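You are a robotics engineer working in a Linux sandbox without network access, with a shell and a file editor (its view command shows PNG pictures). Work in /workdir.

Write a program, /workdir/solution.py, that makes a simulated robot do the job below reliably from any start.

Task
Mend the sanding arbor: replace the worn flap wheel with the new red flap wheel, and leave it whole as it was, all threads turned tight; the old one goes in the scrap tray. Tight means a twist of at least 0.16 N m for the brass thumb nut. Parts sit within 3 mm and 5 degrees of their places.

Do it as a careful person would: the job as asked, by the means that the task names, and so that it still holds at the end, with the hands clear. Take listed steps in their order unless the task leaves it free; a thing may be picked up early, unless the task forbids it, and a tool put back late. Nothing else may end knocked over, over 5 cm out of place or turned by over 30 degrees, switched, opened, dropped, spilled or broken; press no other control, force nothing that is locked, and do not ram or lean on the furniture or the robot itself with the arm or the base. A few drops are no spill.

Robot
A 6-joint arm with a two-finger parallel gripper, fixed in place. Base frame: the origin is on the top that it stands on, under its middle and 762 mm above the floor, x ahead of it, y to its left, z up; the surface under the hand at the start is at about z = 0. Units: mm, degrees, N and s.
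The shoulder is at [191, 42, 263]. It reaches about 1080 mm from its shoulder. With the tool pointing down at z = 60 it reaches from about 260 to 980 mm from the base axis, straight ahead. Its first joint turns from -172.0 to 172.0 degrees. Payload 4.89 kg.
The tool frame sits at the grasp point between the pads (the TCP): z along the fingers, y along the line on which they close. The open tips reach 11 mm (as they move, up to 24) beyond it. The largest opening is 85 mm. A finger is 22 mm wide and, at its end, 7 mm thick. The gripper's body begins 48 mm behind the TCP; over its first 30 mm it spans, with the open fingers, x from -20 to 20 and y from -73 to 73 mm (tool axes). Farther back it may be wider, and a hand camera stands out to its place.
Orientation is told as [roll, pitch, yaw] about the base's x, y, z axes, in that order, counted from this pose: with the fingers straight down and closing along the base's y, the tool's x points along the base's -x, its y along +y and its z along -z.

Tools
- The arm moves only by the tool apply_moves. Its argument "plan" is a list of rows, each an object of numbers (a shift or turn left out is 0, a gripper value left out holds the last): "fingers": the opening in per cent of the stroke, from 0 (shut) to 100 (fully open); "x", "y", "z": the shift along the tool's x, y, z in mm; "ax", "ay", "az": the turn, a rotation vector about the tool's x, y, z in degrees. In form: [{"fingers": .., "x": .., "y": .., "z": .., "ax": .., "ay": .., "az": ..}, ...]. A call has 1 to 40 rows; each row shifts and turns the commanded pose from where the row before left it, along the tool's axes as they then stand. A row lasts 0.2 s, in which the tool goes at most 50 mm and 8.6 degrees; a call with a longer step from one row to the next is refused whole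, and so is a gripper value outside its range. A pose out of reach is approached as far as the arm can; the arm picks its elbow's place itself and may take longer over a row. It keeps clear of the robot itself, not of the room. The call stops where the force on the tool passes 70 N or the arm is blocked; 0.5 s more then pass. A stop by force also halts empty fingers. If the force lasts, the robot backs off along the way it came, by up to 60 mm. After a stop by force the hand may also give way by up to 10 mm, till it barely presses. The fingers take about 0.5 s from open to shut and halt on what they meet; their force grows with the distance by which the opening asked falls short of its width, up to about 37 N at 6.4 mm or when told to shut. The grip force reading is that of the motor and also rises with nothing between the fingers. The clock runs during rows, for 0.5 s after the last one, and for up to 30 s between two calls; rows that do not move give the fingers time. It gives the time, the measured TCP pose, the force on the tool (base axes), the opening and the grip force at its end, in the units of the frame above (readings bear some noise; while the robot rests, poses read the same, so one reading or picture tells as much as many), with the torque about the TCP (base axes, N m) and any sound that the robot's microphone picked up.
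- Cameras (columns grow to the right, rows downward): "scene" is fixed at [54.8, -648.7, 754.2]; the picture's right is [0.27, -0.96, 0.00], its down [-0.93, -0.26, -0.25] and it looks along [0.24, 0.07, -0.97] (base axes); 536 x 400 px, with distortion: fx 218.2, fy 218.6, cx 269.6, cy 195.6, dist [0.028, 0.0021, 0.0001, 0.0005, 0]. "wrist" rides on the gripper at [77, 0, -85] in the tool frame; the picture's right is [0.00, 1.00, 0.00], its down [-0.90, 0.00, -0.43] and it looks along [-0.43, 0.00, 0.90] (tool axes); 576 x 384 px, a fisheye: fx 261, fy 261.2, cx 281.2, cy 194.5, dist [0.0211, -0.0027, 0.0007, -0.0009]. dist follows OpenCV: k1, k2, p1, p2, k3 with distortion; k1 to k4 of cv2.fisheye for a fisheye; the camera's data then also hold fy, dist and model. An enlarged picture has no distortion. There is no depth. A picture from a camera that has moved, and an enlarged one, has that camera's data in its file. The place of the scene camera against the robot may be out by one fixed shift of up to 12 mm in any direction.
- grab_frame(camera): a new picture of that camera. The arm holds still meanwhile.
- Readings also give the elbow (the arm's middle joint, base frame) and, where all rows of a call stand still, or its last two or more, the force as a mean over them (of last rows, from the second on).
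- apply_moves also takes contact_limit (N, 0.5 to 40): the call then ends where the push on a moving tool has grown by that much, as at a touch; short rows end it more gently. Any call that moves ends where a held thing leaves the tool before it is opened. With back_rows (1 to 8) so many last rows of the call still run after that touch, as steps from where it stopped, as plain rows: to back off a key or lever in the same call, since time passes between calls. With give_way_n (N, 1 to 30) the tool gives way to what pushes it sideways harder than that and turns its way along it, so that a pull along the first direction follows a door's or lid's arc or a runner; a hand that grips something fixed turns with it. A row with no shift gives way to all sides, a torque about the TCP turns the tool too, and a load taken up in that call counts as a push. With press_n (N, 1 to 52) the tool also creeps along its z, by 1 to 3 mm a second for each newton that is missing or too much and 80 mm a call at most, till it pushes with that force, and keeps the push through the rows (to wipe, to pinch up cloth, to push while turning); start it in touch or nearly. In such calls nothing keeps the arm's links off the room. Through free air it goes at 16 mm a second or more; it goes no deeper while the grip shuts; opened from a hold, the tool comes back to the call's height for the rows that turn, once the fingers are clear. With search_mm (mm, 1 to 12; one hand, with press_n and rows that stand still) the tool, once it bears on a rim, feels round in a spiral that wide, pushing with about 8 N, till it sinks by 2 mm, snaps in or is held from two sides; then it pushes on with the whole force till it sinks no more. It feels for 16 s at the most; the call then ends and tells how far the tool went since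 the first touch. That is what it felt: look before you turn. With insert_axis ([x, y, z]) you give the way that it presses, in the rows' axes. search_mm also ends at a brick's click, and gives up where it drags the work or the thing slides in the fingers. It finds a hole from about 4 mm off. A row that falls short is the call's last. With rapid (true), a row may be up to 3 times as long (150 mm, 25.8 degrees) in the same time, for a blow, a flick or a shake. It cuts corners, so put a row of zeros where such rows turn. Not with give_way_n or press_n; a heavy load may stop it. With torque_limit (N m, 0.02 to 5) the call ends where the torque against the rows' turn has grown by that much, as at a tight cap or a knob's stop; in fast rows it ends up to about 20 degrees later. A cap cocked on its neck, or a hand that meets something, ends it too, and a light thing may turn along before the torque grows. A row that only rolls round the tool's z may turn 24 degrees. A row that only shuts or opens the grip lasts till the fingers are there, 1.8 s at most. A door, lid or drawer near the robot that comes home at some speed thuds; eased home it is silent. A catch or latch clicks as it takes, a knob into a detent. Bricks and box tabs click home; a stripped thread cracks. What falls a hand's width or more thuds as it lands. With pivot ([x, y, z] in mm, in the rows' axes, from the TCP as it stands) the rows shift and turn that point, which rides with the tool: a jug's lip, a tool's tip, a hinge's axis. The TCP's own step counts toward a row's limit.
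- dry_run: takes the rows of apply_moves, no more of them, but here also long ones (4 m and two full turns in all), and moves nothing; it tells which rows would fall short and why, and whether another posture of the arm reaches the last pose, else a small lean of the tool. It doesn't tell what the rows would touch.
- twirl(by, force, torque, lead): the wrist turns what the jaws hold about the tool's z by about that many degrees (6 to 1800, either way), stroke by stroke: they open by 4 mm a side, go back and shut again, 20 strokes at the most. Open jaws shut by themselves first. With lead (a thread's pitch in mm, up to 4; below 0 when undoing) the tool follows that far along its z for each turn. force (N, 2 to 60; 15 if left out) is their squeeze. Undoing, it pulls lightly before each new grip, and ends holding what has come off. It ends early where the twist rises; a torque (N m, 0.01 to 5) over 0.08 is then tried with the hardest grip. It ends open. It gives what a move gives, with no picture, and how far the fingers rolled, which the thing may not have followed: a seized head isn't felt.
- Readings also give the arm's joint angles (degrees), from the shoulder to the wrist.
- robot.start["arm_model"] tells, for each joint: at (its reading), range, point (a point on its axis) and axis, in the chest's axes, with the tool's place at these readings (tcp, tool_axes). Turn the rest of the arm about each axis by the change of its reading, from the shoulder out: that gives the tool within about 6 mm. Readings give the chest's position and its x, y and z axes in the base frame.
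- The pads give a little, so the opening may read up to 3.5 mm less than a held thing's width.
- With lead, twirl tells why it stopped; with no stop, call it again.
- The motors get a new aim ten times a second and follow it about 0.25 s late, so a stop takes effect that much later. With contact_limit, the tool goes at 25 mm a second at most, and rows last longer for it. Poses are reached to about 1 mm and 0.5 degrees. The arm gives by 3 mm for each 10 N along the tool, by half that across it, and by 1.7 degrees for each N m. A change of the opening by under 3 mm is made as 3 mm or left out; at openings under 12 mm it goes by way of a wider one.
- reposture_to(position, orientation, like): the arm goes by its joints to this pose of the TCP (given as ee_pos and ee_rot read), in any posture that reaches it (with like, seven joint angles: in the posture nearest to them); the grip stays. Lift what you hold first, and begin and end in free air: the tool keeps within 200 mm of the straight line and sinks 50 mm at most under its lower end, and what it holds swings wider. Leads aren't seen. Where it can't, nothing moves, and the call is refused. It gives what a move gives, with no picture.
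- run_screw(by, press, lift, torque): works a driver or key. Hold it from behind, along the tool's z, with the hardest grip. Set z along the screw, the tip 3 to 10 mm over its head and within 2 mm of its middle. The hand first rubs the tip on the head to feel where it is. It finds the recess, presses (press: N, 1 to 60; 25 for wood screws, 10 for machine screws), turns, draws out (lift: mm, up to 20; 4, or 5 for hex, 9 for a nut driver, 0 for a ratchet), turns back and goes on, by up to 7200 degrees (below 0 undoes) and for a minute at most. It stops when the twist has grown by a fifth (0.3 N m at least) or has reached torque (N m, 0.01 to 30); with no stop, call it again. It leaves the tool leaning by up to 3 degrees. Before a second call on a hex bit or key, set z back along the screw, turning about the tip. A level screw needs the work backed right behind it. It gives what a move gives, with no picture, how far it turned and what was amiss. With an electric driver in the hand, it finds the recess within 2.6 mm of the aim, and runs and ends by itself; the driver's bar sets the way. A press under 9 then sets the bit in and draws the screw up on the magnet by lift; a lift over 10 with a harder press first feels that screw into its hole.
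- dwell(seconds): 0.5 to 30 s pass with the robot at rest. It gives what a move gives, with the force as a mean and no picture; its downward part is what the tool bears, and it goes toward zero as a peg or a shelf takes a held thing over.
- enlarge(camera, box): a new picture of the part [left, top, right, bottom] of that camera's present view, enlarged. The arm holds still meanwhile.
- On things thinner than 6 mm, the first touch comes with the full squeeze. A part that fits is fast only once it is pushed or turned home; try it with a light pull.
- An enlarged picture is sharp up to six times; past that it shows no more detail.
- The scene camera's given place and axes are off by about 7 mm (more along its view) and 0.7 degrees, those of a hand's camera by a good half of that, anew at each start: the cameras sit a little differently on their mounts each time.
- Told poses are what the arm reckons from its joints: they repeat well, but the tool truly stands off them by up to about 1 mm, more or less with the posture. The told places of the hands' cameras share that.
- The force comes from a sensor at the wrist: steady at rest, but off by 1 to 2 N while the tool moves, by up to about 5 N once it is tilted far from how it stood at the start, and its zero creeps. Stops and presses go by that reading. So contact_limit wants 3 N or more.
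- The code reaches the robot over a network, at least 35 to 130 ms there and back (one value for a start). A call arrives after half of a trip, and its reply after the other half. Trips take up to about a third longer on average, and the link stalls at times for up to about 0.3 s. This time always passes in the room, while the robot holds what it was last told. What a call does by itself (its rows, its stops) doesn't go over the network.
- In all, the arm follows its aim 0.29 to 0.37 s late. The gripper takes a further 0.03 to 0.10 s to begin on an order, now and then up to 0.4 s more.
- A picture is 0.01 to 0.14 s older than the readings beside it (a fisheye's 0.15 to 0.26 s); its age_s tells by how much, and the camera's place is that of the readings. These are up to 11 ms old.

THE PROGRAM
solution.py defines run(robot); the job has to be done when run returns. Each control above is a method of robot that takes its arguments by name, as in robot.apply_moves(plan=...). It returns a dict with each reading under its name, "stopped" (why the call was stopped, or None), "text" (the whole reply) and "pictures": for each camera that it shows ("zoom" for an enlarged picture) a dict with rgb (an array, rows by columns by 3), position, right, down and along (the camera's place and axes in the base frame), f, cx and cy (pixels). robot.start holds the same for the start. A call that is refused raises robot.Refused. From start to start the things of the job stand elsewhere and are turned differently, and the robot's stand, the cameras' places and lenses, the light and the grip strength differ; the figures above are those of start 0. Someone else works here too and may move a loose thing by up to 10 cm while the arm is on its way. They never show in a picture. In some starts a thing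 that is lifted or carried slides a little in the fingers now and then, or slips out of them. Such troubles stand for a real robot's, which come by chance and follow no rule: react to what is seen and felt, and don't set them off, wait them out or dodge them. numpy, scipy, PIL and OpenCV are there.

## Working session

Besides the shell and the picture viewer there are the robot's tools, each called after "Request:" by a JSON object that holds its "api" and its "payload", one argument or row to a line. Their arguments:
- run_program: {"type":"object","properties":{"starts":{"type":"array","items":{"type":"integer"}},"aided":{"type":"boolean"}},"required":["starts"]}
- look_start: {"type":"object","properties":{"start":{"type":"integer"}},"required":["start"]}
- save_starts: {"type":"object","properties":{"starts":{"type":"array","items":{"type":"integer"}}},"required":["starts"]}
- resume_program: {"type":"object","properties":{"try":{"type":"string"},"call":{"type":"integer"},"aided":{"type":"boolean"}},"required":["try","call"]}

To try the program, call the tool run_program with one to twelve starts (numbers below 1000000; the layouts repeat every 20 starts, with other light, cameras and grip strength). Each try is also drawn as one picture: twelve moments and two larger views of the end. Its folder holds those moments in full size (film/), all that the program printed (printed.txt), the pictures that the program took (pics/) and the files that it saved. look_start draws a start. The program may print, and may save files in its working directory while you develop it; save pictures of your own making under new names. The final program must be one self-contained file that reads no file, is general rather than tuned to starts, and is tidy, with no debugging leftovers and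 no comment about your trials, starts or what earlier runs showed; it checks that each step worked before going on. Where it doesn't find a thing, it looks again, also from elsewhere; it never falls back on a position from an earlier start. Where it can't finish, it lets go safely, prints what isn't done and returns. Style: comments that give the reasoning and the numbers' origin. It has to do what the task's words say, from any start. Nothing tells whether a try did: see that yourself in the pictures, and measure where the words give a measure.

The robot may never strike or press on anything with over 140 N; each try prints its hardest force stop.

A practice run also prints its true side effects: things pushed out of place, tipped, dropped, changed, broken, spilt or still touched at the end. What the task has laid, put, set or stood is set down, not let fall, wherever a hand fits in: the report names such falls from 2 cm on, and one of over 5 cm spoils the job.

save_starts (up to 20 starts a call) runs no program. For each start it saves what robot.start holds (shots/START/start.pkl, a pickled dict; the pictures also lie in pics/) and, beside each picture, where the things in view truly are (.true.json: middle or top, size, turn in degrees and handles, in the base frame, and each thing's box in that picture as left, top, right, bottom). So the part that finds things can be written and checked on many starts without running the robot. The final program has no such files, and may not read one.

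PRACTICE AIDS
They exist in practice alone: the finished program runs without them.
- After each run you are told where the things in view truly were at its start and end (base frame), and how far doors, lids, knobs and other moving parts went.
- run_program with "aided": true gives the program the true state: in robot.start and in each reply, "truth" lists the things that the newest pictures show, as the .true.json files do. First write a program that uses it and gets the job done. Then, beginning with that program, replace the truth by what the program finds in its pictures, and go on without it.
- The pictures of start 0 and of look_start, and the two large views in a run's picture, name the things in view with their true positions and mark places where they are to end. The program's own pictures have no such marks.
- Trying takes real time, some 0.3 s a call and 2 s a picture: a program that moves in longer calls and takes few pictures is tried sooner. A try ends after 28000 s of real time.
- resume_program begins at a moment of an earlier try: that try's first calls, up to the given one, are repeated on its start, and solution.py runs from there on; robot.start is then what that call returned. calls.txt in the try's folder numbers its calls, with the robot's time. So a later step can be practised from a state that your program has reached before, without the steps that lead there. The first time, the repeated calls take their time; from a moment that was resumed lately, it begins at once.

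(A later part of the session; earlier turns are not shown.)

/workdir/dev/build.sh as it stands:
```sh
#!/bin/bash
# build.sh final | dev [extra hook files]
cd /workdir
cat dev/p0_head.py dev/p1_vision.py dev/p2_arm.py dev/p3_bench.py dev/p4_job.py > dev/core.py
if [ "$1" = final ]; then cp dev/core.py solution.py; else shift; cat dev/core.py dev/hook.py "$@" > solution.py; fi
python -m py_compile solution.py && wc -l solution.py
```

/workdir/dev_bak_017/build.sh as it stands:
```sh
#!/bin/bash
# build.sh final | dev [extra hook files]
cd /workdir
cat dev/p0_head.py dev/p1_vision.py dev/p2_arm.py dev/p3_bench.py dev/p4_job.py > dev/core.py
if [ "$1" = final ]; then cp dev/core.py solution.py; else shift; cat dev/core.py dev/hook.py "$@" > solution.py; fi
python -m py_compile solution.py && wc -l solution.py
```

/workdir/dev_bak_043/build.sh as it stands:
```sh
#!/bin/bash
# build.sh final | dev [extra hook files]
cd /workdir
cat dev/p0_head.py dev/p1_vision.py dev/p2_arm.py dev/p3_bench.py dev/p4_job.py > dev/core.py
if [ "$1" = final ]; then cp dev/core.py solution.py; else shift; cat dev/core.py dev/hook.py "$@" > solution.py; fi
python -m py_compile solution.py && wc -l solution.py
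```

Request:
{"api": "run_program", "payload": {
  "starts": [216,112,230,276,11,18,12,5,10,1],
  "aided": true
}}

```text
start 216: the program ran to its end; ended at 704 s after 300 calls; force stops 0; side effects: none; picture: runs/045_start216/film.png
truly, at the start (base frame, mm): red flap wheel middle [191.0, -467.0, 27.0], turned -156.0 degrees; clamping flange middle [195.0, -570.0, 111.0], turned -90.0 degrees; brass thumb nut middle [195.0, -570.0, 125.0], turned -90.0 degrees; worn flap wheel middle [195.0, -570.0, 89.0], turned -90.0 degrees; scrap tray top [195.0, -775.0, 16.0], turned -90.0 degrees
truly, at the end (base frame, mm): red flap wheel middle [195.0, -569.0, 89.0], turned -85.0 degrees; clamping flange middle [195.0, -569.0, 111.0], turned -80.0 degrees; brass thumb nut middle [195.0, -569.0, 125.0], turned 69.0 degrees; worn flap wheel middle [193.0, -774.0, 31.0], turned -89.0 degrees; scrap tray top [195.0, -775.0, 16.0], turned -90.0 degrees; arbor holder middle [195.0, -569.0, 69.0], turned -90.0 degrees; flap wheel board middle [250.0, -570.0, 15.0], turned -90.0 degrees; scrap tray middle [195.0, -775.0, 30.0], turned -90.0 degrees; flap wheel leaflet middle [489.0, -570.0, 143.0], turned -90.0 degrees; blue flap wheel middle [150.0, -380.0, 27.0], turned -90.0 degrees
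truly, parts that move: drill power switch turns from 0 (shut) to 90 (open) degrees: 0 at the start, 0 to 0 on the way, 0 at the end; extraction switch turns from 0 (shut) to 90 (open) degrees: 0 at the start, 0 to 0 on the way, 0 at the end
the part slipped out of the fingers; looking again
The arbor has the red wheel, its nut is tight, and the worn wheel lies in the tray.

start 112: the program ran to its end; ended at 769 s after 345 calls; force stops 0; side effects: none; picture: runs/045_start112/film.png
truly, at the start (base frame, mm): red flap wheel middle [3.0, -732.0, 27.0], turned 8.0 degrees; clamping flange middle [95.0, -720.0, 111.0], turned -90.0 degrees; brass thumb nut middle [95.0, -720.0, 125.0], turned -90.0 degrees; worn flap wheel middle [95.0, -720.0, 89.0], turned -90.0 degrees; scrap tray top [95.0, -925.0, 16.0], turned -90.0 degrees
truly, at the end (base frame, mm): red flap wheel middle [94.0, -719.0, 89.0], turned 8.0 degrees; clamping flange middle [94.0, -719.0, 111.0], turned -167.0 degrees; brass thumb nut middle [95.0, -719.0, 125.0], turned -16.0 degrees; worn flap wheel middle [95.0, -908.0, 31.0], turned -30.0 degrees; scrap tray top [95.0, -925.0, 16.0], turned -90.0 degrees; arbor holder middle [95.0, -719.0, 69.0], turned -90.0 degrees; flap wheel board middle [150.0, -720.0, 15.0], turned -90.0 degrees; scrap tray middle [95.0, -925.0, 30.0], turned -90.0 degrees; flap wheel leaflet middle [389.0, -720.0, 143.0], turned -90.0 degrees; blue flap wheel middle [50.0, -530.0, 27.0], turned -90.0 degrees; plywood strip middle [451.0, -779.0, 576.0], turned -92.0 degrees
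truly, parts that move: drill power switch turns from 0 (shut) to 90 (open) degrees: 0 at the start, 0 to 0 on the way, 0 at the end; extraction switch turns from 0 (shut) to 90 (open) degrees: 0 at the start, 0 to 0 on the way, 0 at the end
the part slipped out of the fingers; looking again
The arbor has the red wheel, its nut is tight, and the worn wheel lies in the tray.

start 230: the program ran to its end; ended at 690 s after 283 calls; force stops 0; side effects: none; picture: runs/045_start230/film.png
truly, at the start (base frame, mm): red flap wheel middle [225.0, -391.0, 27.0], turned -141.0 degrees; clamping flange middle [145.0, -670.0, 111.0], turned -90.0 degrees; brass thumb nut middle [145.0, -670.0, 125.0], turned -90.0 degrees; worn flap wheel middle [145.0, -670.0, 89.0], turned -90.0 degrees; scrap tray top [145.0, -875.0, 16.0], turned -90.0 degrees; blue flap wheel middle [100.0, -480.0, 27.0], turned -90.0 degrees
truly, at the end (base frame, mm): red flap wheel middle [145.0, -669.0, 89.0], turned -143.0 degrees; clamping flange middle [145.0, -669.0, 111.0], turned -91.0 degrees; brass thumb nut middle [145.0, -669.0, 125.0], turned -51.0 degrees; worn flap wheel middle [144.0, -874.0, 31.0], turned -90.0 degrees; scrap tray top [145.0, -876.0, 16.0], turned -90.0 degrees; arbor holder middle [145.0, -669.0, 69.0], turned -91.0 degrees; flap wheel board middle [200.0, -670.0, 15.0], turned -90.0 degrees; scrap tray middle [145.0, -876.0, 30.0], turned -90.0 degrees; flap wheel leaflet middle [439.0, -670.0, 143.0], turned -90.0 degrees; blue flap wheel middle [100.0, -480.0, 27.0], turned -90.0 degrees
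truly, parts that move: drill power switch turns from 0 (shut) to 90 (open) degrees: 0 at the start, 0 to 0 on the way, 0 at the end; extraction switch turns from 0 (shut) to 90 (open) degrees: 0 at the start, 0 to 0 on the way, 0 at the end; top bench drawer slides from 0 (shut) to 400 (open) mm: 0 at the start, 0 to 0 on the way, 0 at the end
The arbor has the red wheel, its nut is tight, and the worn wheel lies in the tray.

start 276: the program ran to its end; ended at 703 s after 280 calls; force stops 0; side effects: none; picture: runs/045_start276/film.png
truly, at the start (base frame, mm): red flap wheel middle [191.0, -467.0, 27.0], turned -156.0 degrees; clamping flange middle [195.0, -570.0, 111.0], turned -90.0 degrees; brass thumb nut middle [195.0, -570.0, 125.0], turned -90.0 degrees; worn flap wheel middle [195.0, -570.0, 89.0], turned -90.0 degrees; scrap tray top [195.0, -775.0, 16.0], turned -90.0 degrees
truly, at the end (base frame, mm): red flap wheel middle [195.0, -567.0, 89.0], turned -86.0 degrees; clamping flange middle [195.0, -567.0, 111.0], turned -79.0 degrees; brass thumb nut middle [195.0, -567.0, 125.0], turned -63.0 degrees; worn flap wheel middle [193.0, -773.0, 31.0], turned -90.0 degrees; scrap tray top [195.0, -775.0, 16.0], turned -90.0 degrees; arbor holder middle [195.0, -567.0, 69.0], turned -90.0 degrees; flap wheel board middle [250.0, -570.0, 15.0], turned -90.0 degrees; scrap tray middle [195.0, -775.0, 30.0], turned -90.0 degrees; flap wheel leaflet middle [489.0, -570.0, 143.0], turned -90.0 degrees; blue flap wheel middle [150.0, -380.0, 27.0], turned -90.0 degrees; plywood strip middle [552.0, -636.0, 576.0], turned -91.0 degrees
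truly, parts that move: drill power switch turns from 0 (shut) to 90 (open) degrees: 0 at the start, 0 to 0 on the way, 0 at the end; extraction switch turns from 0 (shut) to 90 (open) degrees: 0 at the start, 0 to 0 on the way, 0 at the end
The arbor has the red wheel, its nut is tight, and the worn wheel lies in the tray.

start 11: the program ran to its end; ended at 667 s after 275 calls; force stops 0; side effects: none; picture: runs/045_start11/film.png
truly, at the start (base frame, mm): red flap wheel middle [267.0, -392.0, 27.0], turned -53.0 degrees; clamping flange middle [245.0, -670.0, 111.0], turned -90.0 degrees; brass thumb nut middle [245.0, -670.0, 125.0], turned -90.0 degrees; worn flap wheel middle [245.0, -670.0, 89.0], turned -90.0 degrees; scrap tray top [245.0, -875.0, 16.0], turned -90.0 degrees
truly, at the end (base frame, mm): red flap wheel middle [246.0, -667.0, 89.0], turned -52.0 degrees; clamping flange middle [246.0, -667.0, 111.0], turned -79.0 degrees; brass thumb nut middle [247.0, -667.0, 125.0], turned -81.0 degrees; worn flap wheel middle [243.0, -873.0, 31.0], turned -89.0 degrees; scrap tray top [245.0, -875.0, 16.0], turned -90.0 degrees; arbor holder middle [247.0, -667.0, 69.0], turned -90.0 degrees; flap wheel board middle [300.0, -670.0, 15.0], turned -90.0 degrees; scrap tray middle [245.0, -875.0, 30.0], turned -90.0 degrees; flap wheel leaflet middle [539.0, -670.0, 143.0], turned -90.0 degrees; blue flap wheel middle [200.0, -480.0, 27.0], turned -90.0 degrees
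truly, parts that move: extraction switch turns from 0 (shut) to 90 (open) degrees: 0 at the start, 0 to 0 on the way, 0 at the end; drill power switch turns from 0 (shut) to 90 (open) degrees: 0 at the start, 0 to 0 on the way, 0 at the end
The arbor has the red wheel, its nut is tight, and the worn wheel lies in the tray.

start 18: the program ran to its end; ended at 678 s after 272 calls; force stops 0; side effects: none; picture: runs/045_start18/film.png
truly, at the start (base frame, mm): red flap wheel middle [84.0, 552.0, 27.0], turned -122.0 degrees; clamping flange middle [265.0, 612.0, 111.0], turned 45.0 degrees; brass thumb nut middle [265.0, 612.0, 125.0], turned 45.0 degrees; worn flap wheel middle [265.0, 612.0, 89.0], turned 45.0 degrees; scrap tray top [410.0, 757.0, 16.0], turned 45.0 degrees; blue flap wheel middle [163.0, 445.0, 27.0], turned 45.0 degrees; arbor holder middle [265.0, 612.0, 69.0], turned 45.0 degrees; flap wheel board middle [226.0, 650.0, 15.0], turned 45.0 degrees
truly, at the end (base frame, mm): red flap wheel middle [265.0, 611.0, 89.0], turned -124.0 degrees; clamping flange middle [265.0, 611.0, 111.0], turned 32.0 degrees; brass thumb nut middle [265.0, 611.0, 125.0], turned 26.0 degrees; worn flap wheel middle [409.0, 756.0, 31.0], turned 45.0 degrees; scrap tray top [410.0, 757.0, 16.0], turned 45.0 degrees; arbor holder middle [265.0, 611.0, 69.0], turned 43.0 degrees; flap wheel board middle [226.0, 651.0, 15.0], turned 45.0 degrees; scrap tray middle [410.0, 757.0, 30.0], turned 45.0 degrees; flap wheel leaflet middle [57.0, 820.0, 143.0], turned 45.0 degrees; blue flap wheel middle [163.0, 446.0, 27.0], turned 45.0 degrees
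truly, parts that move: extraction switch turns from 0 (shut) to 90 (open) degrees: 0 at the start, 0 to 0 on the way, 0 at the end; drill power switch turns from 0 (shut) to 90 (open) degrees: 0 at the start, 0 to 0 on the way, 0 at the end
The arbor has the red wheel, its nut is tight, and the worn wheel lies in the tray.

start 12: the program ran to its end; ended at 749 s after 335 calls; force stops 0; side effects: none; picture: runs/045_start12/film.png
truly, at the start (base frame, mm): red flap wheel middle [3.0, -732.0, 27.0], turned 8.0 degrees; clamping flange middle [95.0, -720.0, 111.0], turned -90.0 degrees; brass thumb nut middle [95.0, -720.0, 125.0], turned -90.0 degrees; worn flap wheel middle [95.0, -720.0, 89.0], turned -90.0 degrees; scrap tray top [95.0, -925.0, 16.0], turned -90.0 degrees; blue flap wheel middle [50.0, -530.0, 27.0], turned -90.0 degrees; arbor holder middle [95.0, -720.0, 69.0], turned -90.0 degrees; flap wheel board middle [150.0, -720.0, 15.0], turned -90.0 degrees; drill bit middle [250.0, -269.0, 65.0], turned -90.0 degrees; extraction switch middle [375.0, -402.0, 46.0], turned to 0.0 degrees (shut 0.0, open 90.0); flap wheel leaflet middle [389.0, -720.0, 143.0], turned -90.0 degrees; drill bit middle [250.0, -217.0, 65.0], turned -90.0 degrees
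truly, at the end (base frame, mm): red flap wheel middle [95.0, -719.0, 89.0], turned 9.0 degrees; clamping flange middle [95.0, -719.0, 111.0], turned -96.0 degrees; brass thumb nut middle [95.0, -719.0, 125.0], turned -133.0 degrees; worn flap wheel middle [93.0, -908.0, 31.0], turned -145.0 degrees; scrap tray top [95.0, -926.0, 16.0], turned -90.0 degrees; arbor holder middle [95.0, -719.0, 69.0], turned -90.0 degrees; flap wheel board middle [150.0, -720.0, 15.0], turned -90.0 degrees; scrap tray middle [95.0, -926.0, 30.0], turned -90.0 degrees; flap wheel leaflet middle [389.0, -720.0, 143.0], turned -90.0 degrees; blue flap wheel middle [50.0, -530.0, 27.0], turned -90.0 degrees
truly, parts that move: extraction switch turns from 0 (shut) to 90 (open) degrees: 0 at the start, 0 to 0 on the way, 0 at the end; drill power switch turns from 0 (shut) to 90 (open) degrees: 0 at the start, 0 to 0 on the way, 0 at the end
the part slipped out of the fingers; looking again
the brass thumb nut is no longer where it was; looking again
The arbor has the red wheel, its nut is tight, and the worn wheel lies in the tray.

start 5: the program ran to its end; ended at 687 s after 283 calls; force stops 0; side effects: none; picture: runs/045_start5/film.png
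truly, at the start (base frame, mm): red flap wheel middle [93.0, -657.0, 25.0], turned -164.0 degrees; clamping flange middle [195.0, -670.0, 111.0], turned -90.0 degrees; brass thumb nut middle [195.0, -670.0, 125.0], turned -90.0 degrees; worn flap wheel middle [195.0, -670.0, 89.0], turned -90.0 degrees; scrap tray top [195.0, -875.0, 16.0], turned -90.0 degrees; blue flap wheel middle [150.0, -480.0, 27.0], turned -90.0 degrees; arbor holder middle [195.0, -670.0, 69.0], turned -90.0 degrees; flap wheel board middle [250.0, -670.0, 15.0], turned -90.0 degrees
truly, at the end (base frame, mm): red flap wheel middle [196.0, -669.0, 89.0], turned -166.0 degrees; clamping flange middle [196.0, -669.0, 111.0], turned -97.0 degrees; brass thumb nut middle [195.0, -669.0, 125.0], turned -90.0 degrees; worn flap wheel middle [195.0, -873.0, 31.0], turned -90.0 degrees; scrap tray top [195.0, -875.0, 16.0], turned -90.0 degrees; arbor holder middle [195.0, -669.0, 69.0], turned -90.0 degrees; flap wheel board middle [250.0, -670.0, 15.0], turned -90.0 degrees; scrap tray middle [195.0, -875.0, 30.0], turned -90.0 degrees; flap wheel leaflet middle [490.0, -670.0, 143.0], turned -90.0 degrees; blue flap wheel middle [150.0, -480.0, 27.0], turned -90.0 degrees
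truly, parts that move: extraction switch turns from 0 (shut) to 90 (open) degrees: 0 at the start, 0 to 0 on the way, 0 at the end; drill power switch turns from 0 (shut) to 90 (open) degrees: 0 at the start, 0 to 0 on the way, 0 at the end
the part slipped out of the fingers; looking again
The arbor has the red wheel, its nut is tight, and the worn wheel lies in the tray.

start 10: the program ran to its end; ended at 671 s after 274 calls; force stops 0; side effects: none; picture: runs/045_start10/film.png
truly, at the start (base frame, mm): red flap wheel middle [225.0, -391.0, 27.0], turned -141.0 degrees; clamping flange middle [145.0, -670.0, 111.0], turned -90.0 degrees; brass thumb nut middle [145.0, -670.0, 125.0], turned -90.0 degrees; worn flap wheel middle [145.0, -670.0, 89.0], turned -90.0 degrees; scrap tray top [145.0, -875.0, 16.0], turned -90.0 degrees; blue flap wheel middle [100.0, -480.0, 27.0], turned -90.0 degrees; arbor holder middle [145.0, -670.0, 69.0], turned -90.0 degrees; flap wheel board middle [200.0, -670.0, 15.0], turned -90.0 degrees; scrap tray middle [145.0, -875.0, 30.0], turned -90.0 degrees
truly, at the end (base frame, mm): red flap wheel middle [146.0, -669.0, 89.0], turned -141.0 degrees; clamping flange middle [146.0, -669.0, 111.0], turned -90.0 degrees; brass thumb nut middle [147.0, -669.0, 125.0], turned -21.0 degrees; worn flap wheel middle [144.0, -874.0, 31.0], turned -84.0 degrees; scrap tray top [145.0, -875.0, 16.0], turned -90.0 degrees; arbor holder middle [147.0, -669.0, 69.0], turned -91.0 degrees; flap wheel board middle [200.0, -670.0, 15.0], turned -90.0 degrees; scrap tray middle [145.0, -875.0, 30.0], turned -90.0 degrees; flap wheel leaflet middle [440.0, -670.0, 143.0], turned -90.0 degrees; blue flap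 wheel middle [100.0, -480.0, 27.0], turned -90.0 degrees
truly, parts that move: extraction switch turns from 0 (shut) to 90 (open) degrees: 0 at the start, 0 to 0 on the way, 0 at the end; drill power switch turns from 0 (shut) to 90 (open) degrees: 0 at the start, 0 to 0 on the way, 0 at the end
The arbor has the red wheel, its nut is tight, and the worn wheel lies in the tray.

start 1: the program ran to its end; ended at 668 s after 273 calls; force stops 0; side effects: none; picture: runs/045_start1/film.png
truly, at the start (base frame, mm): red flap wheel middle [255.0, -381.0, 27.0], turned 31.0 degrees; clamping flange middle [195.0, -620.0, 111.0], turned -90.0 degrees; brass thumb nut middle [195.0, -620.0, 125.0], turned -90.0 degrees; worn flap wheel middle [195.0, -620.0, 89.0], turned -90.0 degrees; scrap tray top [195.0, -825.0, 16.0], turned -90.0 degrees; extraction switch middle [475.0, -302.0, 46.0], turned to 0.0 degrees (shut 0.0, open 90.0); flap wheel leaflet middle [497.0, -627.0, 143.0], turned -91.0 degrees; drill power switch middle [475.0, -218.0, 46.0], turned to 0.0 degrees (shut 0.0, open 90.0); drill bit middle [350.0, -169.0, 65.0], turned -90.0 degrees; drill bit middle [350.0, -117.0, 65.0], turned -90.0 degrees; blue flap wheel middle [150.0, -430.0, 27.0], turned -90.0 degrees; drill bit middle [350.0, -91.0, 65.0], turned -90.0 degrees; bit stand middle [350.0, -130.0, 20.0], turned -90.0 degrees; flap wheel board middle [250.0, -620.0, 15.0], turned -90.0 degrees; arbor holder middle [195.0, -620.0, 69.0], turned -90.0 degrees
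truly, at the end (base frame, mm): red flap wheel middle [195.0, -619.0, 89.0], turned -9.0 degrees; clamping flange middle [195.0, -619.0, 111.0], turned -100.0 degrees; brass thumb nut middle [195.0, -619.0, 125.0], turned -85.0 degrees; worn flap wheel middle [195.0, -823.0, 31.0], turned -90.0 degrees; scrap tray top [195.0, -825.0, 16.0], turned -90.0 degrees; arbor holder middle [195.0, -619.0, 69.0], turned -90.0 degrees; flap wheel board middle [250.0, -620.0, 15.0], turned -90.0 degrees; scrap tray middle [195.0, -825.0, 30.0], turned -90.0 degrees; flap wheel leaflet middle [497.0, -627.0, 143.0], turned -91.0 degrees; blue flap wheel middle [150.0, -430.0, 27.0], turned -90.0 degrees
truly, parts that move: extraction switch turns from 0 (shut) to 90 (open) degrees: 0 at the start, 0 to 0 on the way, 0 at the end; drill power switch turns from 0 (shut) to 90 (open) degrees: 0 at the start, 0 to 0 on the way, 0 at the end
The arbor has the red wheel, its nut is tight, and the worn wheel lies in the tray.
```

```bash
cd /workdir && for d in runs/045_*; do echo $d $(grep is_tight $d/log.txt | grep -v reach_for | awk '{for(i=1;i<=NF;i++) if($i=="Mz") printf "%s ", $(i+1)}'); done; grep -n -B22 -A12 "no longer" runs/045_start12/log.txt | cut -c1-170
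```

```text
runs/045_start1 -0.03 0.18 0.22 0.26
runs/045_start10 0.01 0.27 0.28
runs/045_start11 -0.03 0.21 0.26
runs/045_start112 0.05 0.3 0.31
runs/045_start12 0.02 0.27 0.3
runs/045_start18 -0.06 0.2 0.24
runs/045_start216 0.0 0.22 0.26
runs/045_start230 -0.02 0.26 0.3
runs/045_start276 0.02 0.33 0.26
runs/045_start5 0.01 0.07 0.16 0.19 0.24 0.31
165-    FIT fit<measure_in_hand clamping flange [228] mid [147.3 -719.5 149.3] axis [-3.2 0.1] t3.2 score 0.58 TRUE [144 -719 152] y-96 t0 0.0s
166-    FIT fit<measure_in_hand clamping flange [228] mid [148.5 -719.5 147.9] axis [-3.9 0.2] t3.9 score 0.55 TRUE [144 -719 152] y-96 t0 0.0s
167-    FIT fit<measure_in_hand clamping flange [228] mid [152.0 -719.6 144.1] axis [-3.6 0.1] t3.6 score 0.40 TRUE [144 -719 152] y-96 t0 0.1s
168-    FIT fit<measure_in_hand clamping flange [228] mid [152.8 -719.6 140.3] axis [-0.9 0.1] t0.9 score 0.29 TRUE [144 -719 152] y-96 t0 0.0s
169-    FIT fit<measure_in_hand clamping flange [228] mid [154.7 -719.8 135.1] axis [6.1 0.1] t6.1 score 0.32 TRUE [144 -719 152] y-96 t0 0.0s
170-    FIT confirm<mount red flap wheel [229] mid [95.3 -719.5 89.0] axis [0.0 0.0] t0.0 score 0.51 TRUE [95 -719 89] y9 t0 0.2s
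171-230 469.6 apply mount<attempt [95.0 -719.0 159.5] [0.1 0.3 0.0] F [0.3 -0.2 -0.2] Mz 0.01 w 21.8     
172-231 471.0 apply mount<attempt [95.6 -720.3 159.4] [-0.1 -0.2 0.0] F [0.5 -0.1 -0.3] Mz 0.0 w 21.8     
173-232 472.3 apply mount<attempt [96.0 -719.3 159.2] [0.0 -0.2 0.0] F [0.4 -0.1 -0.4] Mz 0.01 w 21.8     
174-233 475.6 apply mount<attempt [95.5 -719.4 133.2] [0.0 0.2 0.0] F [0.1 -0.3 0.9] Mz -0.02 w 21.8 contact_limit=6   stopped in row 14: the force on the tool changed by
175-234 477.2 apply open<release [95.5 -719.4 133.2] [0.0 0.2 0.0] F [0.1 -0.1 0.5] Mz -0.01 w 33.7     
176-235 478.5 apply withdraw<release [95.7 -719.5 175.0] [0.0 0.2 0.0] F [0.6 0.3 0.3] Mz -0.01 w 33.7     
177-237 480.3 apply close_look<inspect [147.1 -645.5 189.9] [0.1 0.2 0.0] F [0.3 -0.2 0.0] Mz 0.0 w 85.3     
178-240 482.5 apply close_look<inspect [147.0 -792.4 190.6] [0.1 -0.2 -0.1] F [-0.2 -0.3 0.7] Mz 0.02 w 85.3     
179-    FIT inspect<locate clamping flange [238, 241] mid [95.3 -719.6 111.0] axis [-0.0 0.0] t0.0 score 0.65 TRUE [95 -719 111] y-96 t0 0.4s
180-243 484.6 apply close_look<inspect [189.3 -724.5 190.1] [-0.1 -0.2 -0.1] F [-0.0 0.3 -0.1] Mz 0.0 w 85.3     
181-246 487.2 apply close_look<inspect [189.5 -495.8 189.1] [0.0 0.1 -0.1] F [0.2 0.2 0.4] Mz 0.02 w 85.3     
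182-    FIT inspect<locate brass thumb nut [244, 247] mid [151.4 -610.3 19.5] axis [0.0 0.0] t0.0 score 0.64 TRUE [151 -610 20] y-148 t0 0.4s
183-249 489.5 apply look_round<pick [211.8 -610.1 189.9] [0.0 0.1 0.4] F [0.4 -0.6 0.6] Mz 0.0 w 85.3     
184-253 492.6 apply reach_for<pick [151.1 -610.3 171.4] [0.0 0.0 19.8] F [0.3 -0.4 0.9] Mz 0.01 w 47.3     
185-254 497.7 apply lower_hand<reach_for [151.0 -610.3 72.9] [0.0 0.0 19.8] F [0.1 -0.2 0.3] Mz 0.0 w 47.3 contact_limit=6    
186-    FIT confirm<recheck brass thumb nut [255] mid [147.4 -599.4 19.5] axis [0.0 0.0] t0.0 score 0.02 TRUE [140 -557 20] y-148 t0 0.2s
187:PRINT the brass thumb nut is no longer where it was; looking again
188-256 499.5 apply open<release [151.0 -610.1 71.8] [0.0 0.0 20.3] F [-0.2 -0.5 0.5] Mz -0.02 w 59.2     
189-257 501.2 apply withdraw<release [151.3 -610.2 175.1] [0.0 0.0 20.3] F [0.2 0.3 0.2] Mz 0.01 w 59.2     
190-259 503.1 apply close_look<inspect [189.7 -496.3 190.4] [0.0 -0.2 0.0] F [0.1 0.4 0.2] Mz 0.0 w 85.3     
191-262 505.6 apply close_look<inspect [189.2 -724.2 189.6] [-0.2 0.0 -0.4] F [0.3 -0.6 0.4] Mz 0.01 w 85.3     
192-    FIT inspect<locate brass thumb nut [260, 263] mid [134.1 -576.7 48.7] axis [8.2 5.4] t9.9 score 0.04 TRUE [140 -557 20] y-148 t0 2.4s
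193-265 510.3 apply survey<surveys [103.3 -719.1 330.6] [0.2 0.4 0.2] F [0.3 0.2 0.8] Mz -0.01 w 85.3     
194-268 512.5 apply close_look<inspect [179.0 -671.0 190.2] [0.3 -0.2 0.1] F [0.1 -0.5 0.1] Mz 0.01 w 85.3     
195-271 515.1 apply close_look<inspect [178.6 -442.0 188.5] [-0.3 -0.1 -0.3] F [0.1 0.0 -0.1] Mz 0.03 w 85.3     
196-    FIT inspect<locate brass thumb nut [269, 272] mid [139.7 -556.7 19.7] axis [-0.0 0.0] t0.0 score 0.64 TRUE [140 -557 20] y-148 t0 0.4s
197-274 517.4 apply look_round<pick [200.0 -556.9 190.1] [-0.2 0.0 0.2] F [0.3 -0.2 0.6] Mz 0.01 w 85.3     
198-278 521.6 apply reach_for<pick [139.5 -556.7 171.0] [0.0 0.0 69.9] F [0.6 -0.2 0.6] Mz 0.01 w 47.9     
199-279 526.7 apply lower_hand<reach_for [139.8 -555.6 72.0] [-0.1 0.0 69.9] F [0.2 -0.2 0.9] Mz 0.02 w 47.9 contact_limit=6    
```

View /workdir/runs/045_start216/film.png

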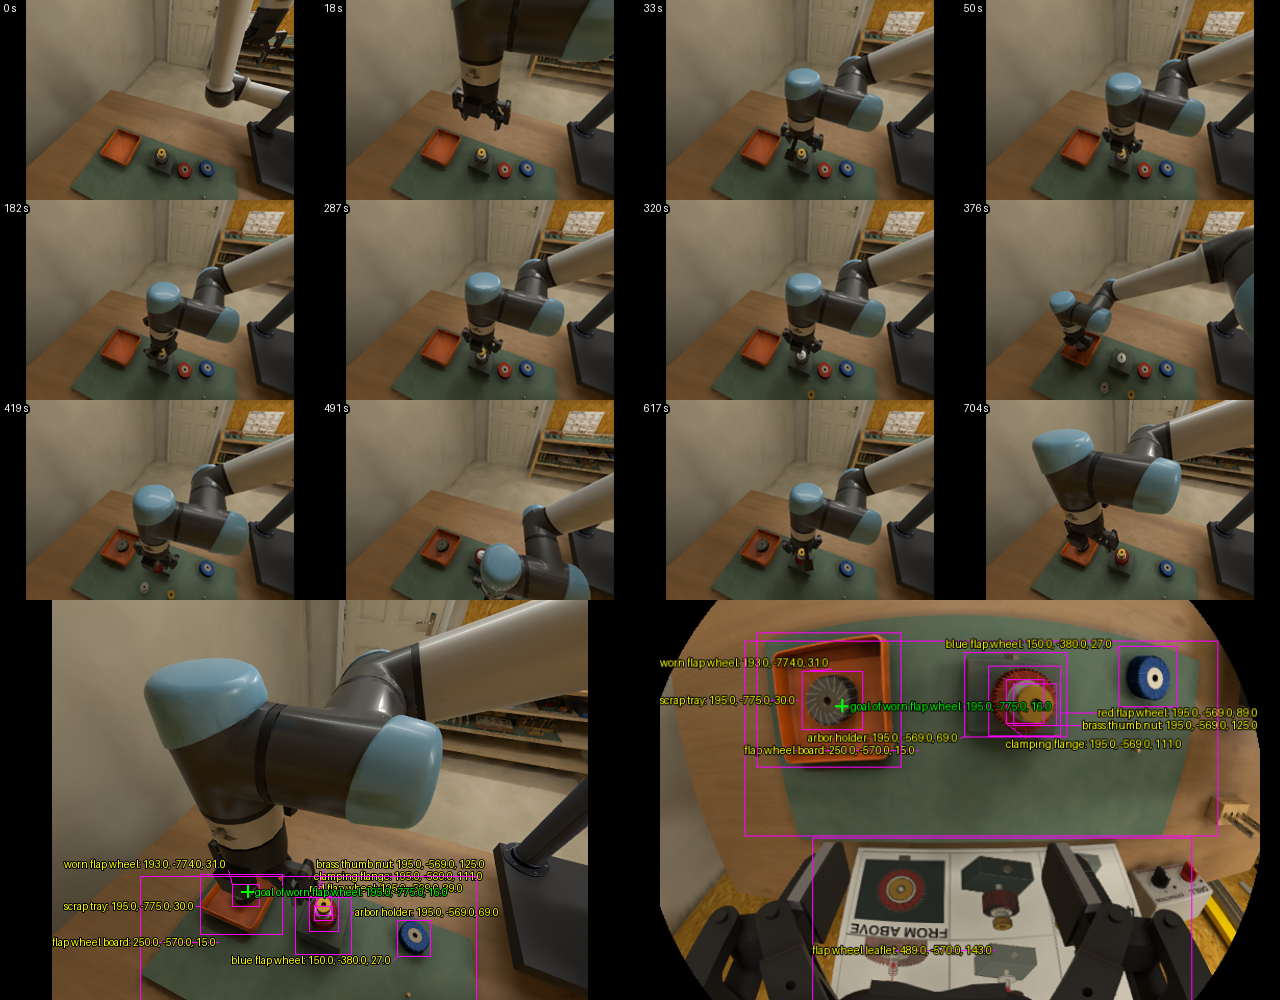

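```bash
cd /workdir && dev/build.sh final && cp solution.py solution_046.bak && awk 'length>120' solution.py | wc -l; python -m pyflakes solution.py 2>&1 | head; grep -n -i -E "\bstart [0-9]|trial run|debug|open\(|pickle|truth" solution.py
```

```text
1543 solution.py
0
python3.13: No module named pyflakes
647:    def open(self, opening):
1326:        arm.open(arm.opening + 12)
```

Request:
{"api": "run_program", "payload": {
  "starts": [400,401,402,403,404,405,406,407,408,409]
}}

```text
start 400: the program ran to its end; ended at 694 s after 276 calls; force stops 0; side effects: none; picture: runs/046_start400/film.png
truly, at the start (base frame, mm): red flap wheel middle [235.0, -500.0, 27.0], turned 171.0 degrees; worn flap wheel middle [145.0, -720.0, 89.0], turned -90.0 degrees; drill power switch middle [425.0, -318.0, 46.0], turned to 0.0 degrees (shut 0.0, open 90.0); extraction switch middle [425.0, -402.0, 46.0], turned to 0.0 degrees (shut 0.0, open 90.0); drill bit middle [300.0, -269.0, 65.0], turned -90.0 degrees; drill bit middle [300.0, -217.0, 65.0], turned -90.0 degrees; drill bit middle [300.0, -191.0, 65.0], turned -90.0 degrees; bit stand middle [300.0, -230.0, 20.0], turned -90.0 degrees; flap wheel leaflet middle [444.0, -702.0, 143.0], turned -91.0 degrees
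truly, at the end (base frame, mm): red flap wheel middle [146.0, -719.0, 89.0], turned 171.0 degrees; clamping flange middle [145.0, -719.0, 111.0], turned -90.0 degrees; brass thumb nut middle [145.0, -719.0, 125.0], turned -24.0 degrees; worn flap wheel middle [144.0, -907.0, 31.0], turned -150.0 degrees; scrap tray top [145.0, -925.0, 16.0], turned -90.0 degrees; arbor holder middle [145.0, -719.0, 69.0], turned -90.0 degrees; flap wheel board middle [200.0, -720.0, 15.0], turned -90.0 degrees; scrap tray middle [145.0, -925.0, 30.0], turned -90.0 degrees; flap wheel leaflet middle [444.0, -702.0, 143.0], turned -91.0 degrees; blue flap wheel middle [100.0, -530.0, 27.0], turned -90.0 degrees
truly, parts that move: drill power switch turns from 0 (shut) to 90 (open) degrees: 0 at the start, 0 to 0 on the way, 0 at the end; extraction switch turns from 0 (shut) to 90 (open) degrees: 0 at the start, 0 to 0 on the way, 0 at the end; top bench drawer slides from 0 (shut) to 400 (open) mm: 0 at the start, 0 to 0 on the way, 0 at the end
The arbor has the red wheel, its nut is tight, and the worn wheel lies in the tray.

start 401: the program ran to its end; ended at 665 s after 275 calls; force stops 0; side effects: none; picture: runs/046_start401/film.png
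truly, at the start (base frame, mm): red flap wheel middle [255.0, -381.0, 27.0], turned 31.0 degrees; clamping flange middle [195.0, -620.0, 111.0], turned -90.0 degrees; brass thumb nut middle [195.0, -620.0, 125.0], turned -90.0 degrees; worn flap wheel middle [195.0, -620.0, 89.0], turned -90.0 degrees; scrap tray top [195.0, -825.0, 16.0], turned -90.0 degrees; extraction switch middle [475.0, -302.0, 46.0], turned to 0.0 degrees (shut 0.0, open 90.0); drill power switch middle [475.0, -218.0, 46.0], turned to 0.0 degrees (shut 0.0, open 90.0); drill bit middle [350.0, -169.0, 65.0], turned -90.0 degrees; drill bit middle [350.0, -117.0, 65.0], turned -90.0 degrees; drill bit middle [350.0, -91.0, 65.0], turned -90.0 degrees; bit stand middle [350.0, -130.0, 20.0], turned -90.0 degrees
truly, at the end (base frame, mm): red flap wheel middle [195.0, -618.0, 89.0], turned -8.0 degrees; clamping flange middle [194.0, -618.0, 111.0], turned -91.0 degrees; brass thumb nut middle [195.0, -618.0, 125.0], turned -99.0 degrees; worn flap wheel middle [194.0, -822.0, 31.0], turned -90.0 degrees; scrap tray top [195.0, -825.0, 16.0], turned -90.0 degrees; arbor holder middle [195.0, -618.0, 69.0], turned -90.0 degrees; flap wheel board middle [250.0, -620.0, 15.0], turned -90.0 degrees; scrap tray middle [195.0, -825.0, 30.0], turned -90.0 degrees; flap wheel leaflet middle [497.0, -627.0, 143.0], turned -91.0 degrees; blue flap wheel middle [150.0, -430.0, 27.0], turned -90.0 degrees; plywood strip middle [557.0, -682.0, 576.0], turned -91.0 degrees
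truly, parts that move: extraction switch turns from 0 (shut) to 90 (open) degrees: 0 at the start, 0 to 0 on the way, 0 at the end; drill power switch turns from 0 (shut) to 90 (open) degrees: 0 at the start, 0 to 0 on the way, 0 at the end
The arbor has the red wheel, its nut is tight, and the worn wheel lies in the tray.

start 402: the program ran to its end; ended at 732 s after 307 calls; force stops 0; side effects: none; picture: runs/046_start402/film.png
truly, at the start (base frame, mm): red flap wheel middle [356.0, -620.0, 27.0], turned 122.0 degrees; clamping flange middle [245.0, -720.0, 111.0], turned -90.0 degrees; brass thumb nut middle [245.0, -720.0, 125.0], turned -90.0 degrees; worn flap wheel middle [245.0, -720.0, 89.0], turned -90.0 degrees; scrap tray top [245.0, -925.0, 16.0], turned -90.0 degrees; drill bit middle [400.0, -269.0, 65.0], turned -90.0 degrees; drill bit middle [400.0, -217.0, 65.0], turned -90.0 degrees; drill bit middle [400.0, -191.0, 65.0], turned -90.0 degrees; blue flap wheel middle [200.0, -530.0, 27.0], turned -90.0 degrees; extraction switch middle [525.0, -402.0, 46.0], turned to 0.0 degrees (shut 0.0, open 90.0); bit stand middle [400.0, -230.0, 20.0], turned -90.0 degrees; drill power switch middle [525.0, -318.0, 46.0], turned to 0.0 degrees (shut 0.0, open 90.0); flap wheel leaflet middle [544.0, -676.0, 143.0], turned -89.0 degrees
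truly, at the end (base frame, mm): red flap wheel middle [245.0, -719.0, 89.0], turned 121.0 degrees; clamping flange middle [245.0, -718.0, 111.0], turned -71.0 degrees; brass thumb nut middle [245.0, -718.0, 125.0], turned -10.0 degrees; worn flap wheel middle [246.0, -913.0, 31.0], turned -150.0 degrees; scrap tray top [245.0, -925.0, 16.0], turned -90.0 degrees; arbor holder middle [245.0, -718.0, 69.0], turned -91.0 degrees; flap wheel board middle [300.0, -720.0, 15.0], turned -90.0 degrees; scrap tray middle [245.0, -925.0, 30.0], turned -90.0 degrees; flap wheel leaflet middle [544.0, -676.0, 143.0], turned -89.0 degrees; blue flap wheel middle [200.0, -530.0, 27.0], turned -90.0 degrees; plywood strip middle [598.0, -803.0, 576.0], turned -90.0 degrees
truly, parts that move: extraction switch turns from 0 (shut) to 90 (open) degrees: 0 at the start, 0 to 0 on the way, 0 at the end; drill power switch turns from 0 (shut) to 90 (open) degrees: 0 at the start, 0 to 0 on the way, 0 at the end
the brass thumb nut is no longer where it was; looking again
The arbor has the red wheel, its nut is tight, and the worn wheel lies in the tray.

start 403: the program ran to its end; ended at 689 s after 279 calls; force stops 0; side effects: none; picture: runs/046_start403/film.png
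truly, at the start (base frame, mm): red flap wheel middle [298.0, -518.0, 27.0], turned -30.0 degrees; clamping flange middle [195.0, -670.0, 111.0], turned -90.0 degrees; brass thumb nut middle [195.0, -670.0, 125.0], turned -90.0 degrees; worn flap wheel middle [195.0, -670.0, 89.0], turned -90.0 degrees; scrap tray top [195.0, -875.0, 16.0], turned -90.0 degrees
truly, at the end (base frame, mm): red flap wheel middle [195.0, -669.0, 89.0], turned -31.0 degrees; clamping flange middle [195.0, -669.0, 111.0], turned -101.0 degrees; brass thumb nut middle [195.0, -669.0, 125.0], turned -35.0 degrees; worn flap wheel middle [194.0, -873.0, 31.0], turned -90.0 degrees; scrap tray top [195.0, -875.0, 16.0], turned -90.0 degrees; arbor holder middle [195.0, -669.0, 69.0], turned -91.0 degrees; flap wheel board middle [250.0, -670.0, 15.0], turned -90.0 degrees; scrap tray middle [195.0, -875.0, 30.0], turned -90.0 degrees; flap wheel leaflet middle [493.0, -686.0, 143.0], turned -90.0 degrees; blue flap wheel middle [150.0, -480.0, 27.0], turned -90.0 degrees; plywood strip middle [552.0, -719.0, 576.0], turned -91.0 degrees
truly, parts that move: extraction switch turns from 0 (shut) to 90 (open) degrees: 0 at the start, 0 to 0 on the way, 0 at the end; drill power switch turns from 0 (shut) to 90 (open) degrees: 0 at the start, 0 to 0 on the way, 0 at the end; top bench drawer slides from 0 (shut) to 400 (open) mm: 0 at the start, 0 to 0 on the way, 0 at the end
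The arbor has the red wheel, its nut is tight, and the worn wheel lies in the tray.

start 404: the program ran to its end; ended at 744 s after 317 calls; force stops 0; side effects: none; picture: runs/046_start404/film.png
truly, at the start (base frame, mm): red flap wheel middle [316.0, -450.0, 27.0], turned 103.0 degrees; clamping flange middle [195.0, -670.0, 111.0], turned -90.0 degrees; brass thumb nut middle [195.0, -670.0, 125.0], turned -90.0 degrees; worn flap wheel middle [195.0, -670.0, 89.0], turned -90.0 degrees; scrap tray top [195.0, -875.0, 16.0], turned -90.0 degrees
truly, at the end (base frame, mm): red flap wheel middle [195.0, -669.0, 89.0], turned 103.0 degrees; clamping flange middle [195.0, -669.0, 111.0], turned -102.0 degrees; brass thumb nut middle [195.0, -669.0, 125.0], turned -58.0 degrees; worn flap wheel middle [196.0, -873.0, 31.0], turned -90.0 degrees; scrap tray top [195.0, -875.0, 16.0], turned -90.0 degrees; arbor holder middle [195.0, -669.0, 69.0], turned -90.0 degrees; flap wheel board middle [250.0, -670.0, 15.0], turned -90.0 degrees; scrap tray middle [195.0, -875.0, 30.0], turned -90.0 degrees; flap wheel leaflet middle [489.0, -670.0, 143.0], turned -90.0 degrees; blue flap wheel middle [150.0, -480.0, 27.0], turned -90.0 degrees; plywood strip middle [541.0, -730.0, 576.0], turned -90.0 degrees
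truly, parts that move: drill power switch turns from 0 (shut) to 90 (open) degrees: 0 at the start, 0 to 0 on the way, 0 at the end; extraction switch turns from 0 (shut) to 90 (open) degrees: 0 at the start, 0 to 0 on the way, 0 at the end
the part slipped out of the fingers; looking again
the part slipped out of the fingers; looking again
The arbor has the red wheel, its nut is tight, and the worn wheel lies in the tray.

start 405: the program ran to its end; ended at 674 s after 279 calls; force stops 0; side effects: none; picture: runs/046_start405/film.png
truly, at the start (base frame, mm): red flap wheel middle [93.0, -657.0, 25.0], turned -164.0 degrees; clamping flange middle [195.0, -670.0, 111.0], turned -90.0 degrees; brass thumb nut middle [195.0, -670.0, 125.0], turned -90.0 degrees; worn flap wheel middle [195.0, -670.0, 89.0], turned -90.0 degrees; scrap tray top [195.0, -875.0, 16.0], turned -90.0 degrees; extraction switch middle [475.0, -352.0, 46.0], turned to 0.0 degrees (shut 0.0, open 90.0); blue flap wheel middle [150.0, -480.0, 27.0], turned -90.0 degrees; drill bit middle [350.0, -219.0, 65.0], turned -90.0 degrees; flap wheel leaflet middle [490.0, -670.0, 143.0], turned -90.0 degrees; drill power switch middle [475.0, -268.0, 46.0], turned to 0.0 degrees (shut 0.0, open 90.0); arbor holder middle [195.0, -670.0, 69.0], turned -90.0 degrees; drill bit middle [350.0, -167.0, 65.0], turned -90.0 degrees; flap wheel board middle [250.0, -670.0, 15.0], turned -90.0 degrees; drill bit middle [350.0, -141.0, 65.0], turned -90.0 degrees; bit stand middle [350.0, -180.0, 20.0], turned -90.0 degrees
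truly, at the end (base frame, mm): red flap wheel middle [196.0, -670.0, 89.0], turned -166.0 degrees; clamping flange middle [196.0, -669.0, 111.0], turned -90.0 degrees; brass thumb nut middle [195.0, -669.0, 125.0], turned -51.0 degrees; worn flap wheel middle [194.0, -873.0, 31.0], turned -90.0 degrees; scrap tray top [195.0, -875.0, 16.0], turned -90.0 degrees; arbor holder middle [195.0, -669.0, 69.0], turned -90.0 degrees; flap wheel board middle [250.0, -670.0, 15.0], turned -90.0 degrees; scrap tray middle [195.0, -875.0, 30.0], turned -90.0 degrees; flap wheel leaflet middle [490.0, -670.0, 143.0], turned -90.0 degrees; blue flap wheel middle [150.0, -480.0, 27.0], turned -90.0 degrees
truly, parts that move: extraction switch turns from 0 (shut) to 90 (open) degrees: 0 at the start, 0 to 0 on the way, 0 at the end; drill power switch turns from 0 (shut) to 90 (open) degrees: 0 at the start, 0 to 0 on the way, 0 at the end
The arbor has the red wheel, its nut is tight, and the worn wheel lies in the tray.

start 406: the program ran to its end; ended at 704 s after 277 calls; force stops 0; side effects: none; picture: runs/046_start406/film.png
truly, at the start (base frame, mm): red flap wheel middle [207.0, -554.0, 27.0], turned -88.0 degrees; clamping flange middle [195.0, -670.0, 111.0], turned -90.0 degrees; brass thumb nut middle [195.0, -670.0, 125.0], turned -90.0 degrees; worn flap wheel middle [195.0, -670.0, 89.0], turned -90.0 degrees; scrap tray top [195.0, -875.0, 16.0], turned -90.0 degrees; blue flap wheel middle [150.0, -480.0, 27.0], turned -90.0 degrees; drill bit middle [350.0, -219.0, 65.0], turned -90.0 degrees; extraction switch middle [475.0, -352.0, 46.0], turned to 0.0 degrees (shut 0.0, open 90.0); drill bit middle [350.0, -167.0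, 65.0], turned -90.0 degrees; arbor holder middle [195.0, -670.0, 69.0], turned -90.0 degrees; drill power switch middle [475.0, -268.0, 46.0], turned to 0.0 degrees (shut 0.0, open 90.0); drill bit middle [350.0, -141.0, 65.0], turned -90.0 degrees; flap wheel leaflet middle [490.0, -670.0, 143.0], turned -90.0 degrees; flap wheel board middle [250.0, -670.0, 15.0], turned -90.0 degrees
truly, at the end (base frame, mm): red flap wheel middle [195.0, -670.0, 89.0], turned -38.0 degrees; clamping flange middle [195.0, -669.0, 111.0], turned -68.0 degrees; brass thumb nut middle [195.0, -669.0, 125.0], turned -10.0 degrees; worn flap wheel middle [193.0, -874.0, 31.0], turned -89.0 degrees; scrap tray top [195.0, -875.0, 16.0], turned -90.0 degrees; arbor holder middle [195.0, -669.0, 69.0], turned -90.0 degrees; flap wheel board middle [250.0, -670.0, 15.0], turned -90.0 degrees; scrap tray middle [195.0, -875.0, 30.0], turned -90.0 degrees; flap wheel leaflet middle [490.0, -670.0, 143.0], turned -90.0 degrees; blue flap wheel middle [150.0, -480.0, 27.0], turned -90.0 degrees
truly, parts that move: extraction switch turns from 0 (shut) to 90 (open) degrees: 0 at the start, 0 to 0 on the way, 0 at the end; drill power switch turns from 0 (shut) to 90 (open) degrees: 0 at the start, 0 to 0 on the way, 0 at the end
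The arbor has the red wheel, its nut is tight, and the worn wheel lies in the tray.

start 407: the program ran to its end; ended at 676 s after 273 calls; force stops 0; side effects: none; picture: runs/046_start407/film.png
truly, at the start (base frame, mm): red flap wheel middle [118.0, -619.0, 27.0], turned -179.0 degrees; clamping flange middle [195.0, -720.0, 111.0], turned -90.0 degrees; brass thumb nut middle [195.0, -720.0, 125.0], turned -90.0 degrees; worn flap wheel middle [195.0, -720.0, 89.0], turned -90.0 degrees; scrap tray top [195.0, -925.0, 16.0], turned -90.0 degrees; blue flap wheel middle [150.0, -530.0, 27.0], turned -90.0 degrees; drill bit middle [350.0, -269.0, 65.0], turned -90.0 degrees; arbor holder middle [195.0, -720.0, 69.0], turned -90.0 degrees; extraction switch middle [475.0, -402.0, 46.0], turned to 0.0 degrees (shut 0.0, open 90.0); flap wheel board middle [250.0, -720.0, 15.0], turned -90.0 degrees; flap wheel leaflet middle [490.0, -720.0, 143.0], turned -90.0 degrees; drill bit middle [350.0, -217.0, 65.0], turned -90.0 degrees; drill power switch middle [475.0, -318.0, 46.0], turned to 0.0 degrees (shut 0.0, open 90.0); drill bit middle [350.0, -191.0, 65.0], turned -90.0 degrees; bit stand middle [350.0, -230.0, 20.0], turned -90.0 degrees
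truly, at the end (base frame, mm): red flap wheel middle [196.0, -719.0, 89.0], turned -120.0 degrees; clamping flange middle [196.0, -719.0, 111.0], turned -91.0 degrees; brass thumb nut middle [196.0, -719.0, 125.0], turned -128.0 degrees; worn flap wheel middle [193.0, -923.0, 31.0], turned -180.0 degrees; scrap tray top [195.0, -925.0, 16.0], turned -90.0 degrees; arbor holder middle [196.0, -719.0, 69.0], turned -91.0 degrees; flap wheel board middle [250.0, -720.0, 15.0], turned -90.0 degrees; scrap tray middle [195.0, -925.0, 30.0], turned -90.0 degrees; flap wheel leaflet middle [490.0, -720.0, 143.0], turned -90.0 degrees; blue flap wheel middle [150.0, -530.0, 27.0], turned -90.0 degrees
truly, parts that move: extraction switch turns from 0 (shut) to 90 (open) degrees: 0 at the start, 0 to 0 on the way, 0 at the end; drill power switch turns from 0 (shut) to 90 (open) degrees: 0 at the start, 0 to 0 on the way, 0 at the end
The arbor has the red wheel, its nut is tight, and the worn wheel lies in the tray.

start 408: the program ran to its end; ended at 693 s after 277 calls; force stops 0; side effects: none; picture: runs/046_start408/film.png
truly, at the start (base frame, mm): red flap wheel middle [301.0, -408.0, 27.0], turned 95.0 degrees; clamping flange middle [195.0, -570.0, 111.0], turned -90.0 degrees; brass thumb nut middle [195.0, -570.0, 125.0], turned -90.0 degrees; worn flap wheel middle [195.0, -570.0, 89.0], turned -90.0 degrees; scrap tray top [195.0, -775.0, 16.0], turned -90.0 degrees; extraction switch middle [475.0, -252.0, 46.0], turned to 0.0 degrees (shut 0.0, open 90.0); drill bit middle [350.0, -119.0, 65.0], turned -90.0 degrees; drill power switch middle [475.0, -168.0, 46.0], turned to 0.0 degrees (shut 0.0, open 90.0); drill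 bit middle [350.0, -67.0, 65.0], turned -90.0 degrees; plywood strip middle [556.0, -626.0, 576.0], turned -90.0 degrees; flap wheel leaflet middle [490.0, -570.0, 143.0], turned -90.0 degrees; drill bit middle [350.0, -41.0, 65.0], turned -90.0 degrees; blue flap wheel middle [150.0, -380.0, 27.0], turned -90.0 degrees; bit stand middle [350.0, -80.0, 20.0], turned -90.0 degrees; plywood strip middle [615.0, -613.0, 576.0], turned -90.0 degrees
truly, at the end (base frame, mm): red flap wheel middle [195.0, -568.0, 89.0], turned 93.0 degrees; clamping flange middle [195.0, -569.0, 111.0], turned -111.0 degrees; brass thumb nut middle [195.0, -569.0, 125.0], turned 10.0 degrees; worn flap wheel middle [195.0, -774.0, 31.0], turned -102.0 degrees; scrap tray top [195.0, -775.0, 16.0], turned -90.0 degrees; arbor holder middle [195.0, -569.0, 69.0], turned -91.0 degrees; flap wheel board middle [250.0, -570.0, 15.0], turned -90.0 degrees; scrap tray middle [195.0, -775.0, 30.0], turned -90.0 degrees; flap wheel leaflet middle [490.0, -570.0, 143.0], turned -90.0 degrees; blue flap wheel middle [150.0, -380.0, 27.0], turned -90.0 degrees; plywood strip middle [556.0, -626.0, 576.0], turned -90.0 degrees
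truly, parts that move: extraction switch turns from 0 (shut) to 90 (open) degrees: 0 at the start, 0 to 0 on the way, 0 at the end; drill power switch turns from 0 (shut) to 90 (open) degrees: 0 at the start, 0 to 0 on the way, 0 at the end
The arbor has the red wheel, its nut is tight, and the worn wheel lies in the tray.

start 409: the program ran to its end; ended at 689 s after 301 calls; force stops 0; side effects: none; picture: runs/046_start409/film.png
truly, at the start (base frame, mm): red flap wheel middle [320.0, -504.0, 27.0], turned 106.0 degrees; clamping flange middle [245.0, -620.0, 111.0], turned -90.0 degrees; brass thumb nut middle [245.0, -620.0, 125.0], turned -90.0 degrees; worn flap wheel middle [245.0, -620.0, 89.0], turned -90.0 degrees; scrap tray top [245.0, -825.0, 16.0], turned -90.0 degrees; arbor holder middle [245.0, -620.0, 69.0], turned -90.0 degrees; blue flap wheel middle [200.0, -430.0, 27.0], turned -90.0 degrees
truly, at the end (base frame, mm): red flap wheel middle [245.0, -619.0, 89.0], turned 105.0 degrees; clamping flange middle [245.0, -619.0, 111.0], turned -92.0 degrees; brass thumb nut middle [245.0, -619.0, 125.0], turned -72.0 degrees; worn flap wheel middle [244.0, -823.0, 31.0], turned -90.0 degrees; scrap tray top [245.0, -826.0, 16.0], turned -90.0 degrees; arbor holder middle [245.0, -619.0, 69.0], turned -92.0 degrees; flap wheel board middle [300.0, -620.0, 15.0], turned -90.0 degrees; scrap tray middle [245.0, -826.0, 30.0], turned -90.0 degrees; flap wheel leaflet middle [544.0, -595.0, 143.0], turned -90.0 degrees; blue flap wheel middle [200.0, -430.0, 27.0], turned -90.0 degrees
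truly, parts that move: extraction switch turns from 0 (shut) to 90 (open) degrees: 0 at the start, 0 to 0 on the way, 0 at the end; drill power switch turns from 0 (shut) to 90 (open) degrees: 0 at the start, 0 to 0 on the way, 0 at the end
the brass thumb nut is no longer where it was; looking again
The arbor has the red wheel, its nut is tight, and the worn wheel lies in the tray.
```

```bash
cd /workdir && grep -c reposture runs/046_*/calls.txt
```

```text
runs/046_start400/calls.txt:0
runs/046_start401/calls.txt:0
runs/046_start402/calls.txt:0
runs/046_start403/calls.txt:0
runs/046_start404/calls.txt:5
runs/046_start405/calls.txt:0
runs/046_start406/calls.txt:0
runs/046_start407/calls.txt:0
runs/046_start408/calls.txt:0
runs/046_start409/calls.txt:0
```

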